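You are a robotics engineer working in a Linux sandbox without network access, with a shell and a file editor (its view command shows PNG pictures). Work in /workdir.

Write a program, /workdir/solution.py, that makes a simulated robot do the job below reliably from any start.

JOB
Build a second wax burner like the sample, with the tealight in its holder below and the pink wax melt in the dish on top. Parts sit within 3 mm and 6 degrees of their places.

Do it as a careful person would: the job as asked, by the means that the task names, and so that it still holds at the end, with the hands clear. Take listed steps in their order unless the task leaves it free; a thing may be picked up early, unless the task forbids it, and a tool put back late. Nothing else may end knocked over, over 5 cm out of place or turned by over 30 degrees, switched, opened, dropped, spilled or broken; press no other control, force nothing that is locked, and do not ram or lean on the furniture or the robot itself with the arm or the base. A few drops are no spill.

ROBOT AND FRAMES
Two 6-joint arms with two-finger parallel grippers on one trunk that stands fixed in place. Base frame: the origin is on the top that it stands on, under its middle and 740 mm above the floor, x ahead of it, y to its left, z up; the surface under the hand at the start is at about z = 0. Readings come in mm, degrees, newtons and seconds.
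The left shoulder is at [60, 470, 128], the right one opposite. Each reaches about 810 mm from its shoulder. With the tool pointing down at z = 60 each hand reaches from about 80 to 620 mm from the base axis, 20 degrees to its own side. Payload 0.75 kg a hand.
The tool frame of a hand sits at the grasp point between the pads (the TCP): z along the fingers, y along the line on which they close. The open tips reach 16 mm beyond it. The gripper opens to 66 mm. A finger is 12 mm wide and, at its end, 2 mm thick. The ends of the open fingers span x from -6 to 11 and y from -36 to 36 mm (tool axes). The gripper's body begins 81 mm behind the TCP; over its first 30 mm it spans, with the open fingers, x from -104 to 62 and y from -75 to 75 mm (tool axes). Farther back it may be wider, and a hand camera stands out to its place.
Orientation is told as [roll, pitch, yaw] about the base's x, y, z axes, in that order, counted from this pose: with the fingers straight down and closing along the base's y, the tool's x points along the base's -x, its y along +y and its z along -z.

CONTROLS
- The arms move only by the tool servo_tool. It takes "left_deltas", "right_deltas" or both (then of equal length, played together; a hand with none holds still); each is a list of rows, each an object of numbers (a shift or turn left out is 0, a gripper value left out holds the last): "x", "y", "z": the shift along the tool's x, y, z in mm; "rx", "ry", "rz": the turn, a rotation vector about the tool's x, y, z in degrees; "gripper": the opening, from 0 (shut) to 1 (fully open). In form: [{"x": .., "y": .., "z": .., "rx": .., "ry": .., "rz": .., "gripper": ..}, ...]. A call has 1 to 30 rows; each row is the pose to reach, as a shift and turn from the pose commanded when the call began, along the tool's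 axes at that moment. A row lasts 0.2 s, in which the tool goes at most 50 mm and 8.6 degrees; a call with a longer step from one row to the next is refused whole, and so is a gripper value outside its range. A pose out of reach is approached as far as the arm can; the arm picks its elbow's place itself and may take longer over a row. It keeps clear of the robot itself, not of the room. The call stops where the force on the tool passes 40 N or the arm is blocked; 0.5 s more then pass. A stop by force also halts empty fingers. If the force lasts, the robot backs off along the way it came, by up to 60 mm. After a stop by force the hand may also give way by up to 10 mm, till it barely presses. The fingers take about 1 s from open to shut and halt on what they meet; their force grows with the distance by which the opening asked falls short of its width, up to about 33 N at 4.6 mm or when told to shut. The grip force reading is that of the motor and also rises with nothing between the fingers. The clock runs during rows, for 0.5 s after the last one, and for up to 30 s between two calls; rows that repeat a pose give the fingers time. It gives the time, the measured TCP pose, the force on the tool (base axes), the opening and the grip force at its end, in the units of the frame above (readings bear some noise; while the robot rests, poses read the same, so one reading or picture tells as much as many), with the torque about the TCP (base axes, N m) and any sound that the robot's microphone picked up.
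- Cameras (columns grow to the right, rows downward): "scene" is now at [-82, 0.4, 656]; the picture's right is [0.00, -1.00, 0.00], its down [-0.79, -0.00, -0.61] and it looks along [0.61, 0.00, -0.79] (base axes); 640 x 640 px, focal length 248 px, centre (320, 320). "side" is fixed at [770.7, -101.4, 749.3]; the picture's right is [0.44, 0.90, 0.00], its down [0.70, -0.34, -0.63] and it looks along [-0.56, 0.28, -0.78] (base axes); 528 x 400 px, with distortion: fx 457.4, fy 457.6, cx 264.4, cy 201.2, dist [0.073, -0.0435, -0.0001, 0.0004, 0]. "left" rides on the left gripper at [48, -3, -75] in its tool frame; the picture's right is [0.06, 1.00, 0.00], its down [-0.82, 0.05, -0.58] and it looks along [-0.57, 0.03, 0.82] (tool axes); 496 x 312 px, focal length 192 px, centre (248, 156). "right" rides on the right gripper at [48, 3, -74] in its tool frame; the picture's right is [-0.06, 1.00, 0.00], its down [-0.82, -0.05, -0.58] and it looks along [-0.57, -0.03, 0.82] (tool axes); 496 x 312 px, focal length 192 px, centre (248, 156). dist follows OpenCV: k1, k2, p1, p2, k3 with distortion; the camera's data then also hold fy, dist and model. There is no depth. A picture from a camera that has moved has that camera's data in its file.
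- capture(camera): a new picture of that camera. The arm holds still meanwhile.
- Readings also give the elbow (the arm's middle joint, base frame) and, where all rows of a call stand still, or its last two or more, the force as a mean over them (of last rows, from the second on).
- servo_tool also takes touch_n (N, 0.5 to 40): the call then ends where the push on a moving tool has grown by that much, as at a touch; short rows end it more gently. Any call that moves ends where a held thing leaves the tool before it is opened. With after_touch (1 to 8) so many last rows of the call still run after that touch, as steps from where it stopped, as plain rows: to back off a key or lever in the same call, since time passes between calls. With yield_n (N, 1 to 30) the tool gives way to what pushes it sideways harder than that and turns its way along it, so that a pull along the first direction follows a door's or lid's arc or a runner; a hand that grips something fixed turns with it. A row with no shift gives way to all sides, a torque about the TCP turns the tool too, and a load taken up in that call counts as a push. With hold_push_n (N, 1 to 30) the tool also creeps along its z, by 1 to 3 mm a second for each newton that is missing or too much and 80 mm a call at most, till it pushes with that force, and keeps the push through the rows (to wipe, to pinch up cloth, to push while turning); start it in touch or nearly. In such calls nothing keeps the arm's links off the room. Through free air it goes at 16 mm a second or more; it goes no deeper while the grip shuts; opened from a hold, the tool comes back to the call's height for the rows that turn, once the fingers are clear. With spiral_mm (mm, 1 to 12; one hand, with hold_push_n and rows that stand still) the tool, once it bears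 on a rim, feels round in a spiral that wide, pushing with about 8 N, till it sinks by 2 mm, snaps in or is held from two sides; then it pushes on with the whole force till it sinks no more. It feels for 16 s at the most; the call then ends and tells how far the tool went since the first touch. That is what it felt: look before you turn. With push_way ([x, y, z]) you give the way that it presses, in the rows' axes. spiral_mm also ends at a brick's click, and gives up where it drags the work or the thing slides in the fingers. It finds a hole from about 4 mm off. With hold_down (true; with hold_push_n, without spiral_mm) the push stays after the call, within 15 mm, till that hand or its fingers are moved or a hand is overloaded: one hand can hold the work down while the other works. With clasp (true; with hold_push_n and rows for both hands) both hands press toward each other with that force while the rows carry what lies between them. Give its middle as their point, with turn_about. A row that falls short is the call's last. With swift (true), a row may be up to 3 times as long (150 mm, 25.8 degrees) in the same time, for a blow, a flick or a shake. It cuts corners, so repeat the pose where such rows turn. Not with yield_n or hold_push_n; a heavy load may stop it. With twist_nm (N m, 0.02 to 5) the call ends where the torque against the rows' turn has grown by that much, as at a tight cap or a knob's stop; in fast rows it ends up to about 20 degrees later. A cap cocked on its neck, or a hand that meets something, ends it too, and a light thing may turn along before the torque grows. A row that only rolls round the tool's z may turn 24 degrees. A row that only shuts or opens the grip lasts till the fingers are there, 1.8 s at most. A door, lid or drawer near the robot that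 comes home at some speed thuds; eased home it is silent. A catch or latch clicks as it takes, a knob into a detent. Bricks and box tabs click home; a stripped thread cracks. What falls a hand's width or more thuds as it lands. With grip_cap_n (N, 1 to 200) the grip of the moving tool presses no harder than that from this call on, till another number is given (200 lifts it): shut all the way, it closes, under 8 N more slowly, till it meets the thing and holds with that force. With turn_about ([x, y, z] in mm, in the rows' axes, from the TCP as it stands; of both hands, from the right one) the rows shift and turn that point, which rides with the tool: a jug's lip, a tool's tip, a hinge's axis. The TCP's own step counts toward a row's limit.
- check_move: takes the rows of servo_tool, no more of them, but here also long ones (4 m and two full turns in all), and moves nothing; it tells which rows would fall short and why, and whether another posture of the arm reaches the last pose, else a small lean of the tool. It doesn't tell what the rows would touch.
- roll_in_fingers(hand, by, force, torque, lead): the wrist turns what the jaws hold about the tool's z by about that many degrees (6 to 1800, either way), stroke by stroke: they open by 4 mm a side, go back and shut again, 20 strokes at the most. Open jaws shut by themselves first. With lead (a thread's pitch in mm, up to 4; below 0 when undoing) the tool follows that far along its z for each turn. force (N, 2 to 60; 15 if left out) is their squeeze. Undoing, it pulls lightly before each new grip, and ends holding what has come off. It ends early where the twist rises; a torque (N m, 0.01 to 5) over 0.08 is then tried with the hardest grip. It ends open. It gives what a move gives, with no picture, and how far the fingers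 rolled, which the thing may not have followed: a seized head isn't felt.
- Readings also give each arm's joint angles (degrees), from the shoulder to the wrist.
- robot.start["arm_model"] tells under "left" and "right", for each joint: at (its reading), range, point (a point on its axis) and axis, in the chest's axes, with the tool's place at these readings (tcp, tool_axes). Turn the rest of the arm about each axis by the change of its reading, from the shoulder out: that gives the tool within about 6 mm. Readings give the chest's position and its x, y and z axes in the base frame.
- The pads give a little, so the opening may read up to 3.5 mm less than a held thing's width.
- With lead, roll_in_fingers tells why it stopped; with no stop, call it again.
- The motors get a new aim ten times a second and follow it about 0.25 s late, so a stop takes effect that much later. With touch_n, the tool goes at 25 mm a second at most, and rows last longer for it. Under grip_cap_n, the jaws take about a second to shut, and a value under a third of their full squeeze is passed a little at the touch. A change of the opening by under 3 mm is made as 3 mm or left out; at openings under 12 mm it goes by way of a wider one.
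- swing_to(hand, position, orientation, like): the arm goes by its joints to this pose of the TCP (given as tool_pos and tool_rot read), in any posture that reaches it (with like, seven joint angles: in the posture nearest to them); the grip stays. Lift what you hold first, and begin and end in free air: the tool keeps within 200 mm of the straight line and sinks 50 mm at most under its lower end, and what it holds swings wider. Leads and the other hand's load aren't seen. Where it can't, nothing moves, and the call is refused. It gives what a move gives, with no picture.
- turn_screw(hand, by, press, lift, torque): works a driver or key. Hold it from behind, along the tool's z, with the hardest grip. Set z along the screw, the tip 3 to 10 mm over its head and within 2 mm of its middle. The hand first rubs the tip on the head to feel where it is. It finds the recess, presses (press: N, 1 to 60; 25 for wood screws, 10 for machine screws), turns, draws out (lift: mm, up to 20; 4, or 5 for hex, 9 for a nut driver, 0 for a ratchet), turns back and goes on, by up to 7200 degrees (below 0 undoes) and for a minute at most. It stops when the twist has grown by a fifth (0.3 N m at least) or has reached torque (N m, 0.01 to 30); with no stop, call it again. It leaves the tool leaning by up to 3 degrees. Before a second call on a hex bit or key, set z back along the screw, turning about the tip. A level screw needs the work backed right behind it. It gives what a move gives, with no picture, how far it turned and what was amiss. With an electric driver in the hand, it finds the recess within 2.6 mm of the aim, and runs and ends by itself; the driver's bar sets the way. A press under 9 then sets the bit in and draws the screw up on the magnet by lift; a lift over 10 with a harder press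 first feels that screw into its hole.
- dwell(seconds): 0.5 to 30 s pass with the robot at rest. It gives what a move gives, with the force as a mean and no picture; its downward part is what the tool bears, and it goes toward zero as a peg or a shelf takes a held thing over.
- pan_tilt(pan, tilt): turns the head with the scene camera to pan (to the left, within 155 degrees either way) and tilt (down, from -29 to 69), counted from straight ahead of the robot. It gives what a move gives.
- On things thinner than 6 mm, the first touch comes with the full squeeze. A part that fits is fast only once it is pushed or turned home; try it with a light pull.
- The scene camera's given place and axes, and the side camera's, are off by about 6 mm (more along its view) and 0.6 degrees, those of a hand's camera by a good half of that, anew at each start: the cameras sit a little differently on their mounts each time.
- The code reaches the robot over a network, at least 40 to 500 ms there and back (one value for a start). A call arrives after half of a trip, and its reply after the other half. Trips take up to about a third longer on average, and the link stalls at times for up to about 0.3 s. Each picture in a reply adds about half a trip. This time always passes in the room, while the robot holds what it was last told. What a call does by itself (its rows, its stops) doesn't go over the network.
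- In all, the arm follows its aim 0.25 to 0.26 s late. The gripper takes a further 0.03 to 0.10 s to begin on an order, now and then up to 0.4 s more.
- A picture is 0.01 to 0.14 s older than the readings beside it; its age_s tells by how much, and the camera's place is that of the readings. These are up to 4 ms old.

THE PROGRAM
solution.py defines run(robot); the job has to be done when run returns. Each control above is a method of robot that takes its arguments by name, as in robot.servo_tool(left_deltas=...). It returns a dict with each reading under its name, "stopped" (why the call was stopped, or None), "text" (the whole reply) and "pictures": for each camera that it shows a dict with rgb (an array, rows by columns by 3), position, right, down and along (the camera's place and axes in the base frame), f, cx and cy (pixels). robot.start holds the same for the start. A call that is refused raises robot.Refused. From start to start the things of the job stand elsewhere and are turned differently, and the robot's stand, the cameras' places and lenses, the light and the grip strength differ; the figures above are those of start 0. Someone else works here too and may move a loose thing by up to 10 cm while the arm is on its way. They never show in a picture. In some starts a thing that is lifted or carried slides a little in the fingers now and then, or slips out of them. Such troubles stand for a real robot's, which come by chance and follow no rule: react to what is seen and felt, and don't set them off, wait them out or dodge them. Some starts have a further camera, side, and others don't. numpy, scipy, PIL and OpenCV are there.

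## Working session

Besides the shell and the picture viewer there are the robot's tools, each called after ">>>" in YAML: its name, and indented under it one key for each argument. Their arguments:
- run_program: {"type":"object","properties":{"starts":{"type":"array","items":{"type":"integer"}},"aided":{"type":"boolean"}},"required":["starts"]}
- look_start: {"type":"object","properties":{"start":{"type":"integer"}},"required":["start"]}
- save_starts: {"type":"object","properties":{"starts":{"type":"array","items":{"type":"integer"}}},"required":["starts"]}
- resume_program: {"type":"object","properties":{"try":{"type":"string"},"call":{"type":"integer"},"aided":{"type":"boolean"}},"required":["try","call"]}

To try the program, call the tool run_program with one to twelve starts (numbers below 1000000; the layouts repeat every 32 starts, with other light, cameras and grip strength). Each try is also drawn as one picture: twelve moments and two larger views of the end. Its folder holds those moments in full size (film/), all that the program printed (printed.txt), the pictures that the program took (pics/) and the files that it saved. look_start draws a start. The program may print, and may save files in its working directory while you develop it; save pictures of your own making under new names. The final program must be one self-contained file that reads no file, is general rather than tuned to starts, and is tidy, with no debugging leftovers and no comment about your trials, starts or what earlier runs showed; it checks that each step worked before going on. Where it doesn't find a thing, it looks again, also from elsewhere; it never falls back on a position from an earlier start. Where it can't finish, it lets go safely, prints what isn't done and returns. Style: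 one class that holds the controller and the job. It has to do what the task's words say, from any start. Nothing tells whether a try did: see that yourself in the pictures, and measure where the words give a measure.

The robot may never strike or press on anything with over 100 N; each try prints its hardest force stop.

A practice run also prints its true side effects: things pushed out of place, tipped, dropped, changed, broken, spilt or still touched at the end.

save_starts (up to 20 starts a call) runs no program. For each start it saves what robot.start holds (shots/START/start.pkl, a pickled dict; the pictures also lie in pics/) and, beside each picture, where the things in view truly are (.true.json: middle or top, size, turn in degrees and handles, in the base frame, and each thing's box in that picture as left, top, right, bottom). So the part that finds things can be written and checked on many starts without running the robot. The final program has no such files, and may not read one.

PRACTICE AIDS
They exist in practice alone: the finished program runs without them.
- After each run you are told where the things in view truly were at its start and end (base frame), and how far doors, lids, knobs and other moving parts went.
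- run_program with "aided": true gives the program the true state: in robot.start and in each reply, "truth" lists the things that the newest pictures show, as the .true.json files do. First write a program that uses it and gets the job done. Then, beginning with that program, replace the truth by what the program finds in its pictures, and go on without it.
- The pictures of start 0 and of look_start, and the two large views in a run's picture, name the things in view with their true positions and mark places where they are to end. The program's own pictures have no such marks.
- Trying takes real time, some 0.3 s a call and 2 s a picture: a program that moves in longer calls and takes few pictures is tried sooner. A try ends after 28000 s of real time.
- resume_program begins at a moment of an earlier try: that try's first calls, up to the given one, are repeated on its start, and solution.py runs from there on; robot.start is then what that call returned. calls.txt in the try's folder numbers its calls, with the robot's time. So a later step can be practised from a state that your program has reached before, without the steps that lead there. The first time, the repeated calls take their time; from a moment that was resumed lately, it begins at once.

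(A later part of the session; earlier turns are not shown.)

>>> run_program:
  starts: [236,237,238,239,240,241,242,243,244,245,246,247]

```text
start 236: the program ran to its end; ended at 360 s after 233 calls; force stops 0; side effects: none; picture: runs/060_start236/film.png
truly, at the start (base frame, mm): burner base middle [378.0, 189.0, 18.0], turned 89.0 degrees; brass leg middle [453.0, 300.0, 65.0], turned 89.0 degrees; brass leg middle [403.0, 300.0, 65.0], turned 89.0 degrees; brass leg middle [353.0, 301.0, 65.0], turned 89.0 degrees; tealight holder middle [477.0, 129.0, 18.0], turned 89.0 degrees; white tealight middle [446.0, -126.0, 17.0], turned 147.0 degrees; burner ring middle [379.0, 47.0, 23.0], turned 89.0 degrees; melt dish middle [493.0, -31.0, 22.0], turned -158.0 degrees; pink wax melt middle [248.0, 3.0, 9.0], turned 6.0 degrees; sample burner middle [380.0, 417.0, 70.0], turned 89.0 degrees; teal kit board middle [416.0, 188.0, 15.0], turned 89.0 degrees
truly, at the end (base frame, mm): burner base middle [378.0, 189.0, 18.0], turned 89.0 degrees; brass leg middle [400.0, 225.0, 67.0], turned 44.0 degrees; brass leg middle [399.0, 152.0, 67.0], turned 74.0 degrees; brass leg middle [336.0, 189.0, 67.0], turned 74.0 degrees; tealight holder middle [378.0, 189.0, 31.0], turned 74.0 degrees; white tealight middle [377.0, 189.0, 38.0], turned -111.0 degrees; burner ring middle [378.0, 189.0, 112.0], turned 89.0 degrees; melt dish middle [378.0, 190.0, 118.0], turned -113.0 degrees; pink wax melt middle [377.0, 189.0, 118.0], turned 29.0 degrees; sample burner middle [380.0, 417.0, 70.0], turned 89.0 degrees; purple t-shirt middle [334.0, -502.0, 33.0], its own corners (two of the hem, then the upper outer ends) [[361.0, -458.0,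 35.0], [370.0, -481.0, 1.0], [328.0, -542.0, 1.0], [310.0, -385.0, 11.0]], the middle of its top edge [272.0, -495.0, 2.0], 18% lying open; teal kit board middle [416.0, 188.0, 15.0], turned 89.0 degrees; red tape gun middle [196.0, 729.0, 29.0], turned 100.0 degrees
The burner is built.

start 237: the program ran to its end; ended at 638 s after 359 calls; force stops 0; side effects: none; picture: runs/060_start237/film.png
truly, at the start (base frame, mm): burner base middle [379.0, 155.0, 18.0], turned 91.0 degrees; brass leg middle [449.0, 268.0, 65.0], turned 91.0 degrees; brass leg middle [399.0, 267.0, 65.0], turned 91.0 degrees; brass leg middle [349.0, 266.0, 65.0], turned 91.0 degrees; tealight holder middle [254.0, 316.0, 9.0], turned -44.0 degrees; white tealight middle [489.0, 38.0, 21.0], turned -75.0 degrees; burner ring middle [385.0, 13.0, 23.0], turned 91.0 degrees; melt dish middle [490.0, -140.0, 22.0], turned -144.0 degrees; pink wax melt middle [525.0, -50.0, 18.0], turned 86.0 degrees; sample burner middle [372.0, 383.0, 70.0], turned 91.0 degrees; teal kit board middle [417.0, 156.0, 15.0], turned 91.0 degrees
truly, at the end (base frame, mm): burner base middle [379.0, 154.0, 18.0], turned 91.0 degrees; brass leg middle [400.0, 191.0, 67.0], turned 61.0 degrees; brass leg middle [401.0, 119.0, 67.0], turned 76.0 degrees; brass leg middle [337.0, 154.0, 67.0], turned 68.0 degrees; tealight holder middle [380.0, 154.0, 31.0], turned 31.0 degrees; white tealight middle [380.0, 153.0, 38.0], turned -91.0 degrees; burner ring middle [379.0, 155.0, 112.0], turned 91.0 degrees; melt dish middle [379.0, 155.0, 118.0], turned 1.0 degrees; pink wax melt middle [379.0, 155.0, 118.0], turned 151.0 degrees; purple t-shirt middle [334.0, -502.0, 33.0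], its own corners (two of the hem, then the upper outer ends) [[361.0, -458.0, 35.0], [370.0, -481.0, 1.0], [328.0, -542.0, 1.0], [310.0, -385.0, 11.0]], the middle of its top edge [272.0, -495.0, 2.0], 18% lying open; sample burner middle [372.0, 383.0, 70.0], turned 91.0 degrees; red tape gun middle [196.0, 729.0, 29.0], turned 100.0 degrees; teal kit board middle [417.0, 156.0, 15.0], turned 91.0 degrees
Trouble: the dish slipped out of the fingers
Trouble: the dish slipped out of the fingers
Trouble: the fingers missed the dish
Trouble: the melt slipped out of the fingers
The burner is built.

start 238: the program ran to its end; ended at 468 s after 267 calls; force stops 0; side effects: none; picture: runs/060_start238/film.png
truly, at the start (base frame, mm): burner base middle [386.0, 190.0, 18.0], turned 84.0 degrees; brass leg middle [471.0, 293.0, 65.0], turned 84.0 degrees; brass leg middle [421.0, 299.0, 65.0], turned 84.0 degrees; brass leg middle [371.0, 304.0, 65.0], turned 84.0 degrees; tealight holder middle [507.0, -114.0, 15.0], turned 102.0 degrees; white tealight middle [498.0, 231.0, 21.0], turned 171.0 degrees; burner ring middle [374.0, 48.0, 23.0], turned 84.0 degrees; melt dish middle [508.0, 8.0, 22.0], turned -162.0 degrees; pink wax melt middle [246.0, -62.0, 9.0], turned 2.0 degrees; teal kit board middle [424.0, 186.0, 15.0], turned 84.0 degrees; sample burner middle [409.0, 417.0, 70.0], turned 84.0 degrees
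truly, at the end (base frame, mm): burner base middle [386.0, 189.0, 18.0], turned 84.0 degrees; brass leg middle [411.0, 223.0, 67.0], turned 99.0 degrees; brass leg middle [404.0, 151.0, 67.0], turned 54.0 degrees; brass leg middle [345.0, 194.0, 67.0], turned 70.0 degrees; tealight holder middle [386.0, 189.0, 31.0], turned -166.0 degrees; white tealight middle [386.0, 190.0, 38.0], turned 155.0 degrees; burner ring middle [386.0, 189.0, 112.0], turned 84.0 degrees; melt dish middle [386.0, 189.0, 118.0], turned -177.0 degrees; pink wax melt middle [386.0, 190.0, 118.0], turned 24.0 degrees; purple t-shirt middle [334.0, -502.0, 33.0], its own corners (two of the hem, then the upper outer ends) [[361.0, -458.0, 35.0], [370.0, -481.0, 1.0], [328.0, -542.0, 1.0], [310.0, -385.0, 11.0]], the middle of its top edge [272.0, -495.0, 2.0], 18% lying open; sample burner middle [409.0, 417.0, 70.0], turned 84.0 degrees; red tape gun middle [196.0, 729.0, 29.0], turned 100.0 degrees; teal kit board middle [424.0, 186.0, 15.0], turned 84.0 degrees
Trouble: the ring slipped out of the fingers
The burner is built.

start 239: the program ran to its end; ended at 484 s after 267 calls; force stops 0; side effects: none; picture: runs/060_start239/film.png
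truly, at the start (base frame, mm): burner base middle [369.0, 185.0, 18.0], turned 86.0 degrees; brass leg middle [449.0, 292.0, 65.0], turned 86.0 degrees; brass leg middle [399.0, 295.0, 65.0], turned 86.0 degrees; brass leg middle [349.0, 298.0, 65.0], turned 86.0 degrees; tealight holder middle [475.0, -48.0, 18.0], turned 88.0 degrees; white tealight middle [468.0, -129.0, 18.0], turned -132.0 degrees; burner ring middle [363.0, 43.0, 23.0], turned 86.0 degrees; melt dish middle [247.0, 51.0, 13.0], turned 85.0 degrees; pink wax melt middle [346.0, -149.0, 9.0], turned -83.0 degrees; sample burner middle [382.0, 412.0, 70.0], turned 86.0 degrees; teal kit board middle [407.0, 182.0, 15.0], turned 86.0 degrees
truly, at the end (base frame, mm): burner base middle [369.0, 184.0, 18.0], turned 86.0 degrees; brass leg middle [392.0, 219.0, 67.0], turned 41.0 degrees; brass leg middle [388.0, 147.0, 67.0], turned 71.0 degrees; brass leg middle [328.0, 187.0, 67.0], turned 71.0 degrees; tealight holder middle [369.0, 185.0, 31.0], turned 133.0 degrees; white tealight middle [368.0, 185.0, 38.0], turned -98.0 degrees; burner ring middle [370.0, 184.0, 112.0], turned 87.0 degrees; melt dish middle [370.0, 184.0, 118.0], turned 100.0 degrees; pink wax melt middle [368.0, 184.0, 118.0], turned 27.0 degrees; sample burner middle [382.0, 412.0, 70.0], turned 86.0 degrees; purple t-shirt middle [334.0, -502.0, 33.0], its own corners (two of the hem, then the upper outer ends) [[361.0, -458.0, 35.0], [370.0, -481.0, 1.0], [328.0, -542.0, 1.0], [310.0, -385.0, 11.0]], the middle of its top edge [272.0, -495.0, 2.0], 18% lying open; red tape gun middle [196.0, 729.0, 29.0], turned 100.0 degrees; teal kit board middle [407.0, 182.0, 15.0], turned 86.0 degrees
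The burner is built.

start 240: the program ran to its end; ended at 507 s after 237 calls; force stops 0; side effects: none; picture: runs/060_start240/film.png
truly, at the start (base frame, mm): burner base middle [358.0, 233.0, 18.0], turned 95.0 degrees; brass leg middle [420.0, 351.0, 65.0], turned 95.0 degrees; brass leg middle [370.0, 347.0, 65.0], turned 95.0 degrees; brass leg middle [320.0, 342.0, 65.0], turned 95.0 degrees; tealight holder middle [481.0, 361.0, 18.0], turned -146.0 degrees; white tealight middle [425.0, -124.0, 12.0], turned -137.0 degrees; burner ring middle [374.0, 92.0, 23.0], turned 95.0 degrees; melt dish middle [271.0, -123.0, 13.0], turned 167.0 degrees; pink wax melt middle [495.0, -14.0, 18.0], turned 13.0 degrees; purple t-shirt middle [335.0, -502.0, 33.0], its own corners (two of the hem, then the upper outer ends) [[361.0, -458.0, 35.0], [370.0, -481.0, 1.0], [328.0, -542.0, 1.0], [310.0, -385.0, 11.0]], the middle of its top edge [272.0, -495.0, 2.0], 18% lying open; sample burner middle [334.0, 460.0, 70.0], turned 95.0 degrees; teal kit board middle [396.0, 237.0, 15.0], turned 95.0 degrees; red tape gun middle [196.0, 729.0, 29.0], turned 100.0 degrees
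truly, at the end (base frame, mm): burner base middle [358.0, 233.0, 18.0], turned 95.0 degrees; brass leg middle [376.0, 271.0, 67.0], turned 65.0 degrees; brass leg middle [383.0, 199.0, 67.0], turned 80.0 degrees; brass leg middle [317.0, 229.0, 67.0], turned 66.0 degrees; tealight holder middle [358.0, 234.0, 31.0], turned -146.0 degrees; white tealight middle [358.0, 234.0, 38.0], turned -89.0 degrees; burner ring middle [358.0, 233.0, 112.0], turned 95.0 degrees; melt dish middle [358.0, 233.0, 118.0], turned 118.0 degrees; pink wax melt middle [357.0, 234.0, 118.0], turned 5.0 degrees; sample burner middle [334.0, 460.0, 70.0], turned 95.0 degrees; purple t-shirt middle [335.0, -502.0, 33.0], its own corners (two of the hem, then the upper outer ends) [[361.0, -458.0, 35.0], [370.0, -481.0, 1.0], [328.0, -542.0, 1.0], [310.0, -385.0, 11.0]], the middle of its top edge [272.0, -495.0, 2.0], 18% lying open; teal kit board middle [396.0, 237.0, 15.0], turned 95.0 degrees; red tape gun middle [196.0, 729.0, 29.0], turned 100.0 degrees
Trouble: the melt lies otherwise than was thought
The burner is built.

start 241: the program ran to its end; ended at 439 s after 272 calls; force stops 0; side effects: none; picture: runs/060_start241/film.png
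truly, at the start (base frame, mm): burner base middle [375.0, 152.0, 18.0], turned 86.0 degrees; brass leg middle [455.0, 259.0, 65.0], turned 86.0 degrees; brass leg middle [405.0, 262.0, 65.0], turned 86.0 degrees; brass leg middle [355.0, 265.0, 65.0], turned 86.0 degrees; tealight holder middle [471.0, 87.0, 18.0], turned 86.0 degrees; white tealight middle [470.0, 5.0, 21.0], turned 86.0 degrees; burner ring middle [369.0, 10.0, 23.0], turned 86.0 degrees; melt dish middle [348.0, -152.0, 21.0], turned 53.0 degrees; pink wax melt middle [492.0, -70.0, 18.0], turned 150.0 degrees; sample burner middle [387.0, 379.0, 70.0], turned 86.0 degrees; teal kit board middle [413.0, 149.0, 15.0], turned 86.0 degrees
truly, at the end (base frame, mm): burner base middle [375.0, 152.0, 18.0], turned 86.0 degrees; brass leg middle [398.0, 186.0, 67.0], turned 55.0 degrees; brass leg middle [394.0, 114.0, 67.0], turned 71.0 degrees; brass leg middle [333.0, 154.0, 67.0], turned 71.0 degrees; tealight holder middle [375.0, 152.0, 31.0], turned 86.0 degrees; white tealight middle [375.0, 151.0, 38.0], turned 74.0 degrees; burner ring middle [375.0, 152.0, 112.0], turned 86.0 degrees; melt dish middle [375.0, 152.0, 118.0], turned 129.0 degrees; pink wax melt middle [374.0, 152.0, 118.0], turned -94.0 degrees; purple t-shirt middle [334.0, -502.0, 33.0], its own corners (two of the hem, then the upper outer ends) [[361.0, -458.0, 35.0], [370.0, -481.0, 1.0], [328.0, -542.0, 1.0], [310.0, -385.0, 11.0]], the middle of its top edge [272.0, -495.0, 2.0], 18% lying open; sample burner middle [387.0, 379.0, 70.0], turned 86.0 degrees; red tape gun middle [196.0, 729.0, 29.0], turned 100.0 degrees; teal kit board middle [413.0, 149.0, 15.0], turned 86.0 degrees
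The burner is built.

start 242: the program ran to its end; ended at 411 s after 245 calls; force stops 0; side effects: none; picture: runs/060_start242/film.png
truly, at the start (base frame, mm): burner base middle [371.0, 190.0, 18.0], turned 93.0 degrees; brass leg middle [439.0, 306.0, 65.0], turned 93.0 degrees; brass leg middle [389.0, 303.0, 65.0], turned 93.0 degrees; brass leg middle [339.0, 300.0, 65.0], turned 93.0 degrees; tealight holder middle [373.0, -61.0, 18.0], turned -58.0 degrees; white tealight middle [250.0, -69.0, 12.0], turned 155.0 degrees; burner ring middle [382.0, 48.0, 23.0], turned 93.0 degrees; melt dish middle [490.0, -123.0, 18.0], turned 83.0 degrees; pink wax melt middle [255.0, 2.0, 9.0], turned 82.0 degrees; sample burner middle [358.0, 418.0, 70.0], turned 93.0 degrees; teal kit board middle [409.0, 192.0, 15.0], turned 93.0 degrees
truly, at the end (base frame, mm): burner base middle [372.0, 190.0, 18.0], turned 93.0 degrees; brass leg middle [392.0, 227.0, 67.0], turned 63.0 degrees; brass leg middle [395.0, 154.0, 67.0], turned 77.0 degrees; brass leg middle [330.0, 188.0, 67.0], turned 78.0 degrees; tealight holder middle [373.0, 190.0, 31.0], turned -47.0 degrees; white tealight middle [372.0, 190.0, 38.0], turned -169.0 degrees; burner ring middle [372.0, 190.0, 112.0], turned 92.0 degrees; melt dish middle [372.0, 191.0, 118.0], turned 157.0 degrees; pink wax melt middle [371.0, 190.0, 118.0], turned 122.0 degrees; sample burner middle [358.0, 418.0, 70.0], turned 93.0 degrees; purple t-shirt middle [334.0, -502.0, 33.0], its own corners (two of the hem, then the upper outer ends) [[361.0, -458.0, 35.0], [370.0, -481.0, 1.0], [328.0, -542.0, 1.0], [310.0, -385.0, 11.0]], the middle of its top edge [272.0, -495.0, 2.0],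 18% lying open; teal kit board middle [409.0, 192.0, 15.0], turned 93.0 degrees; red tape gun middle [196.0, 729.0, 29.0], turned 100.0 degrees
The burner is built.

start 243: the program ran to its end; ended at 388 s after 225 calls; force stops 0; side effects: none; picture: runs/060_start243/film.png
truly, at the start (base frame, mm): burner base middle [214.0, 110.0, 18.0], turned -91.0 degrees; brass leg middle [140.0, -2.0, 65.0], turned -91.0 degrees; brass leg middle [190.0, -2.0, 65.0], turned -91.0 degrees; brass leg middle [240.0, -3.0, 65.0], turned -91.0 degrees; tealight holder middle [36.0, -95.0, 9.0], turned -112.0 degrees; white tealight middle [79.0, 284.0, 21.0], turned -119.0 degrees; burner ring middle [212.0, 252.0, 23.0], turned -91.0 degrees; melt dish middle [259.0, 378.0, 22.0], turned -109.0 degrees; pink wax melt middle [184.0, 379.0, 18.0], turned 56.0 degrees; red tape gun middle [354.0, -479.0, 29.0], turned -80.0 degrees; brown shipping carton left top flap middle [220.0, -610.0, 9.0], turned to 0.0 degrees (shut 90.0, open 0.0); brown shipping carton front top flap middle [224.0, -645.0, 2.0], turned to 0.0 degrees (shut 90.0, open 0.0); brown shipping carton left wall middle [130.0, -610.0, 9.0], turned to 2.0 degrees (shut 90.0, open 0.0); carton leaflet middle [619.0, -730.0, 133.0], turned -90.0 degrees; sample burner middle [214.0, -118.0, 70.0], turned -91.0 degrees; purple t-shirt middle [215.0, 752.0, 33.0], its own corners (two of the hem, then the upper outer ends) [[189.0, 708.0, 35.0], [180.0, 731.0, 1.0], [222.0, 792.0, 1.0], [240.0, 635.0, 11.0]], the middle of its top edge [278.0, 745.0, 2.0], 18% lying open
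truly, at the end (base frame, mm): burner base middle [214.0, 110.0, 18.0], turned -90.0 degrees; brass leg middle [193.0, 73.0, 67.0], turned -105.0 degrees; brass leg middle [193.0, 146.0, 67.0], turned -105.0 degrees; brass leg middle [256.0, 110.0, 67.0], turned 178.0 degrees; tealight holder middle [214.0, 110.0, 31.0], turned 144.0 degrees; white tealight middle [214.0, 110.0, 38.0], turned -106.0 degrees; burner ring middle [214.0, 109.0, 112.0], turned -90.0 degrees; melt dish middle [215.0, 109.0, 118.0], turned -153.0 degrees; pink wax melt middle [214.0, 111.0, 118.0], turned 29.0 degrees; red tape gun middle [354.0, -479.0, 29.0], turned -80.0 degrees; brown shipping carton left top flap middle [220.0, -610.0, 9.0], turned to 0.0 degrees (shut 90.0, open 0.0); brown shipping carton front top flap middle [224.0, -645.0, 2.0], turned to 0.0 degrees (shut 90.0, open 0.0); brown shipping carton left wall middle [130.0, -610.0, 9.0], turned to 2.0 degrees (shut 90.0, open 0.0); purple t-shirt middle [215.0, 752.0, 33.0], its own corners (two of the hem, then the upper outer ends) [[189.0, 708.0, 35.0], [180.0, 731.0, 1.0], [222.0, 792.0, 1.0], [240.0, 635.0, 11.0]], the middle of its top edge [278.0, 745.0, 2.0], 18% lying open; brown shipping carton left bottom flap middle [40.0, -610.0, 9.0], turned to 0.0 degrees (shut 90.0, open 0.0); sample burner middle [214.0, -118.0, 70.0], turned -91.0 degrees
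truly, parts that move: brown shipping carton left top flap turns from 90 (shut) to 0 (open) degrees: 0 at the start, 0 to 0 on the way, 0 at the end; brown shipping carton front top flap turns from 90 (shut) to 0 (open) degrees: 0 at the start, 0 to 0 on the way, 0 at the end; brown shipping carton left wall turns from 90 (shut) to 0 (open) degrees: 2 at the start, 2 to 2 on the way, 2 at the end; brown shipping carton left bottom flap turns from 90 (shut) to 0 (open) degrees: 0 at the start, 0 to 0 on the way, 0 at the end
The burner is built.

start 244: the program ran to its end; ended at 407 s after 260 calls; force stops 0; side effects: none; picture: runs/060_start244/film.png
truly, at the start (base frame, mm): burner base middle [343.0, 214.0, 18.0], turned 88.0 degrees; brass leg middle [419.0, 324.0, 65.0], turned 88.0 degrees; brass leg middle [369.0, 325.0, 65.0], turned 88.0 degrees; brass leg middle [319.0, 326.0, 65.0], turned 88.0 degrees; tealight holder middle [501.0, 322.0, 15.0], turned 30.0 degrees; white tealight middle [486.0, 11.0, 19.0], turned -67.0 degrees; burner ring middle [342.0, 72.0, 23.0], turned 88.0 degrees; melt dish middle [278.0, -45.0, 22.0], turned 66.0 degrees; pink wax melt middle [423.0, -62.0, 18.0], turned 54.0 degrees; purple t-shirt middle [335.0, -502.0, 33.0], its own corners (two of the hem, then the upper outer ends) [[361.0, -458.0, 35.0], [370.0, -481.0, 1.0], [328.0, -542.0, 1.0], [310.0, -385.0, 11.0]], the middle of its top edge [272.0, -495.0, 2.0], 18% lying open; sample burner middle [347.0, 442.0, 70.0], turned 88.0 degrees; teal kit board middle [381.0, 213.0, 15.0], turned 88.0 degrees
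truly, at the end (base frame, mm): burner base middle [343.0, 214.0, 18.0], turned 88.0 degrees; brass leg middle [365.0, 250.0, 67.0], turned 43.0 degrees; brass leg middle [363.0, 177.0, 67.0], turned 73.0 degrees; brass leg middle [301.0, 215.0, 67.0], turned 75.0 degrees; tealight holder middle [343.0, 215.0, 31.0], turned -19.0 degrees; white tealight middle [343.0, 215.0, 38.0], turned 74.0 degrees; burner ring middle [344.0, 214.0, 112.0], turned 88.0 degrees; melt dish middle [343.0, 215.0, 118.0], turned 80.0 degrees; pink wax melt middle [343.0, 214.0, 118.0], turned 149.0 degrees; sample burner middle [347.0, 442.0, 70.0], turned 88.0 degrees; purple t-shirt middle [335.0, -502.0, 33.0], its own corners (two of the hem, then the upper outer ends) [[361.0, -458.0, 35.0], [370.0, -481.0, 1.0], [328.0, -542.0, 1.0], [310.0, -385.0, 11.0]], the middle of its top edge [272.0, -495.0, 2.0], 18% lying open; teal kit board middle [381.0, 213.0, 15.0], turned 88.0 degrees; red tape gun middle [196.0, 729.0, 29.0], turned 100.0 degrees
The burner is built.

start 245: the program ran to its end; ended at 436 s after 267 calls; force stops 0; side effects: none; picture: runs/060_start245/film.png
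truly, at the start (base frame, mm): burner base middle [352.0, 182.0, 18.0], turned 89.0 degrees; brass leg middle [426.0, 293.0, 65.0], turned 89.0 degrees; brass leg middle [376.0, 293.0, 65.0], turned 89.0 degrees; brass leg middle [326.0, 294.0, 65.0], turned 89.0 degrees; tealight holder middle [505.0, 14.0, 15.0], turned 71.0 degrees; white tealight middle [513.0, 305.0, 16.0], turned 43.0 degrees; burner ring middle [353.0, 40.0, 23.0], turned 89.0 degrees; melt dish middle [366.0, -129.0, 20.0], turned -2.0 degrees; pink wax melt middle [457.0, -148.0, 9.0], turned -148.0 degrees; teal kit board middle [390.0, 181.0, 15.0], turned 89.0 degrees; sample burner middle [352.0, 410.0, 70.0], turned 89.0 degrees
truly, at the end (base frame, mm): burner base middle [352.0, 181.0, 18.0], turned 89.0 degrees; brass leg middle [373.0, 217.0, 67.0], turned 59.0 degrees; brass leg middle [373.0, 145.0, 67.0], turned 74.0 degrees; brass leg middle [310.0, 182.0, 67.0], turned 75.0 degrees; tealight holder middle [352.0, 181.0, 31.0], turned 100.0 degrees; white tealight middle [352.0, 180.0, 38.0], turned -3.0 degrees; burner ring middle [353.0, 181.0, 112.0], turned 89.0 degrees; melt dish middle [352.0, 182.0, 118.0], turned 69.0 degrees; pink wax melt middle [351.0, 181.0, 118.0], turned -91.0 degrees; sample burner middle [352.0, 410.0, 70.0], turned 89.0 degrees; purple t-shirt middle [334.0, -502.0, 33.0], its own corners (two of the hem, then the upper outer ends) [[361.0, -458.0, 35.0], [370.0, -481.0, 1.0], [328.0, -542.0, 1.0], [310.0, -385.0, 11.0]], the middle of its top edge [272.0, -495.0, 2.0], 18% lying open; teal kit board middle [390.0, 181.0, 15.0], turned 89.0 degrees; red tape gun middle [196.0, 729.0, 29.0], turned 100.0 degrees
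The burner is built.

start 246: the program ran to its end; ended at 414 s after 252 calls; force stops 0; side effects: none; picture: runs/060_start246/film.png
truly, at the start (base frame, mm): burner base middle [363.0, 155.0, 18.0], turned 88.0 degrees; brass leg middle [440.0, 265.0, 65.0], turned 88.0 degrees; brass leg middle [390.0, 266.0, 65.0], turned 88.0 degrees; brass leg middle [340.0, 268.0, 65.0], turned 88.0 degrees; tealight holder middle [510.0, -126.0, 14.0], turned -8.0 degrees; white tealight middle [467.0, 59.0, 21.0], turned 8.0 degrees; burner ring middle [361.0, 13.0, 23.0], turned 88.0 degrees; melt dish middle [245.0, -146.0, 13.0], turned -138.0 degrees; pink wax melt middle [372.0, -120.0, 18.0], turned -112.0 degrees; sample burner middle [369.0, 383.0, 70.0], turned 88.0 degrees; teal kit board middle [401.0, 154.0, 15.0], turned 88.0 degrees
truly, at the end (base frame, mm): burner base middle [364.0, 156.0, 18.0], turned 88.0 degrees; brass leg middle [386.0, 191.0, 67.0], turned 58.0 degrees; brass leg middle [384.0, 119.0, 67.0], turned 73.0 degrees; brass leg middle [322.0, 157.0, 67.0], turned 73.0 degrees; tealight holder middle [364.0, 156.0, 31.0], turned 51.0 degrees; white tealight middle [363.0, 156.0, 38.0], turned 9.0 degrees; burner ring middle [364.0, 155.0, 112.0], turned 88.0 degrees; melt dish middle [364.0, 155.0, 118.0], turned -122.0 degrees; pink wax melt middle [364.0, 156.0, 118.0], turned -32.0 degrees; sample burner middle [369.0, 383.0, 70.0], turned 88.0 degrees; purple t-shirt middle [334.0, -502.0, 33.0], its own corners (two of the hem, then the upper outer ends) [[361.0, -458.0, 35.0], [370.0, -481.0, 1.0], [328.0, -542.0, 1.0], [310.0, -385.0, 11.0]], the middle of its top edge [272.0, -495.0, 2.0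], 18% lying open; red tape gun middle [196.0, 729.0, 29.0], turned 100.0 degrees; teal kit board middle [401.0, 154.0, 15.0], turned 88.0 degrees
The burner is built.

start 247: the program ran to its end; ended at 502 s after 321 calls; force stops 0; side effects: none; picture: runs/060_start247/film.png
truly, at the start (base frame, mm): burner base middle [362.0, 202.0, 18.0], turned 86.0 degrees; brass leg middle [442.0, 309.0, 65.0], turned 86.0 degrees; brass leg middle [392.0, 312.0, 65.0], turned 86.0 degrees; brass leg middle [342.0, 315.0, 65.0], turned 86.0 degrees; tealight holder middle [463.0, -149.0, 9.0], turned -105.0 degrees; white tealight middle [503.0, 371.0, 21.0], turned -122.0 degrees; burner ring middle [356.0, 60.0, 23.0], turned 86.0 degrees; melt dish middle [298.0, -108.0, 19.0], turned 104.0 degrees; pink wax melt middle [376.0, -147.0, 9.0], turned 88.0 degrees; teal kit board middle [400.0, 199.0, 15.0], turned 86.0 degrees; sample burner middle [375.0, 429.0, 70.0], turned 86.0 degrees
truly, at the end (base frame, mm): burner base middle [362.0, 201.0, 18.0], turned 86.0 degrees; brass leg middle [386.0, 236.0, 67.0], turned 100.0 degrees; brass leg middle [381.0, 164.0, 67.0], turned 72.0 degrees; brass leg middle [320.0, 204.0, 67.0], turned 56.0 degrees; tealight holder middle [362.0, 202.0, 31.0], turned -46.0 degrees; white tealight middle [362.0, 201.0, 38.0], turned -155.0 degrees; burner ring middle [362.0, 201.0, 112.0], turned 86.0 degrees; melt dish middle [362.0, 201.0, 118.0], turned 123.0 degrees; pink wax melt middle [362.0, 201.0, 118.0], turned 116.0 degrees; sample burner middle [375.0, 429.0, 70.0], turned 86.0 degrees; purple t-shirt middle [334.0, -502.0, 33.0], its own corners (two of the hem, then the upper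 outer ends) [[361.0, -458.0, 35.0], [370.0, -481.0, 1.0], [328.0, -542.0, 1.0], [310.0, -385.0, 11.0]], the middle of its top edge [272.0, -495.0, 2.0], 18% lying open; teal kit board middle [400.0, 199.0, 15.0], turned 86.0 degrees; red tape gun middle [196.0, 729.0, 29.0], turned 100.0 degrees
Trouble: the leg 1 slipped out of the fingers
Trouble: the dish slipped out of the fingers
Trouble: the dish slipped out of the fingers
The burner is built.
```

View /workdir/runs/060_start237/film.png

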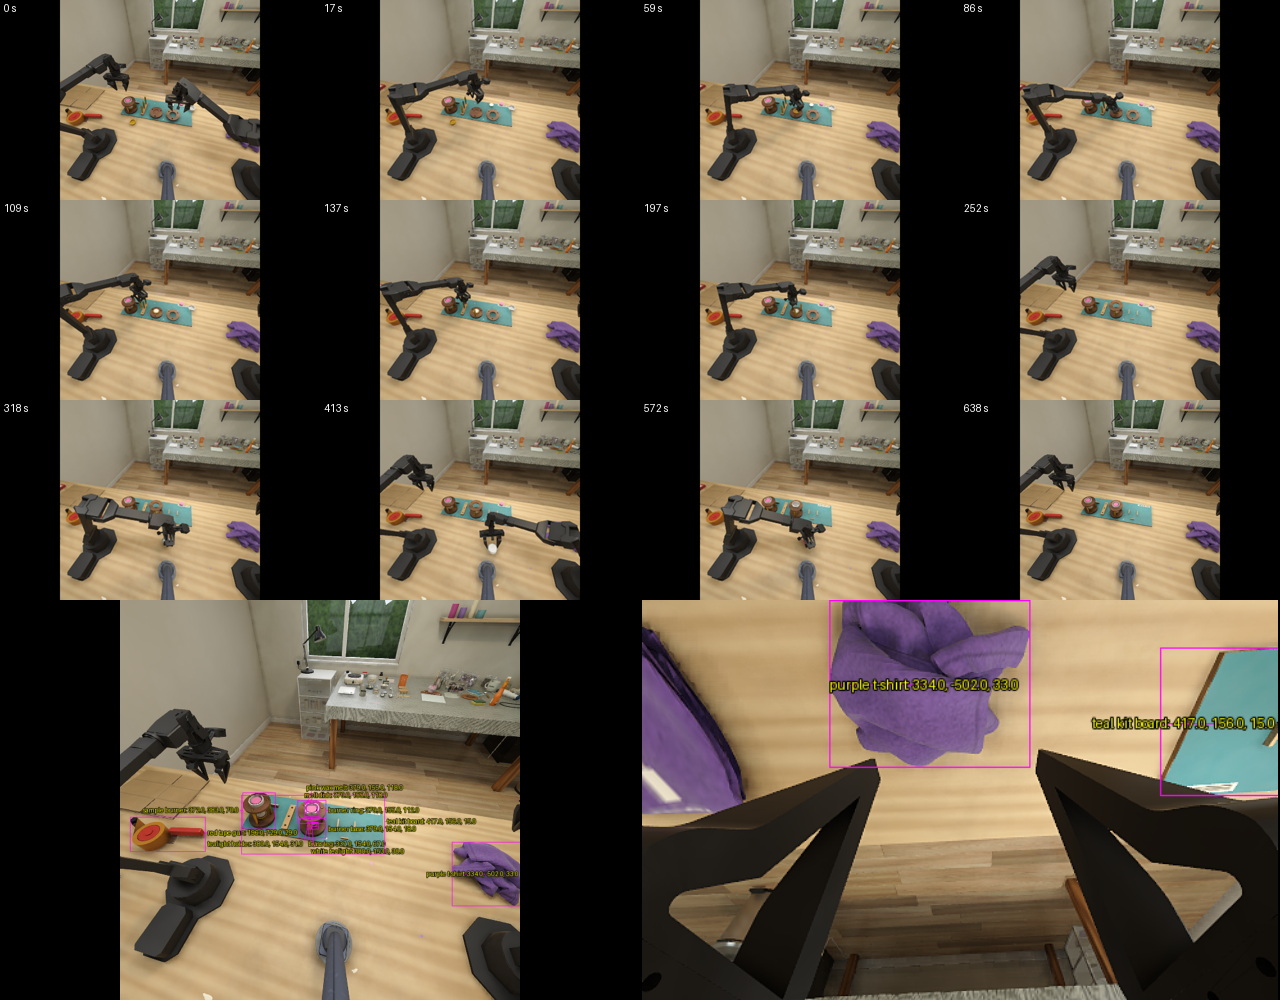

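```bash
cd /workdir && ls runs/060_start237 runs/060_start237/film; cat runs/060_start237/printed.txt; cp solution.py /workdir/dev/final_v10.py
```

```text
runs/060_start237:
calls.txt
film
film.png
pics
printed.txt
solution.py

runs/060_start237/film:
00_0s.png
01_17s.png
02_59s.png
03_86s.png
04_109s.png
05_137s.png
06_197s.png
07_252s.png
08_318s.png
09_413s.png
10_572s.png
11_638s.png
Trouble: the dish slipped out of the fingers
Trouble: the dish slipped out of the fingers
Trouble: the fingers missed the dish
Trouble: the melt slipped out of the fingers
The burner is built.
```

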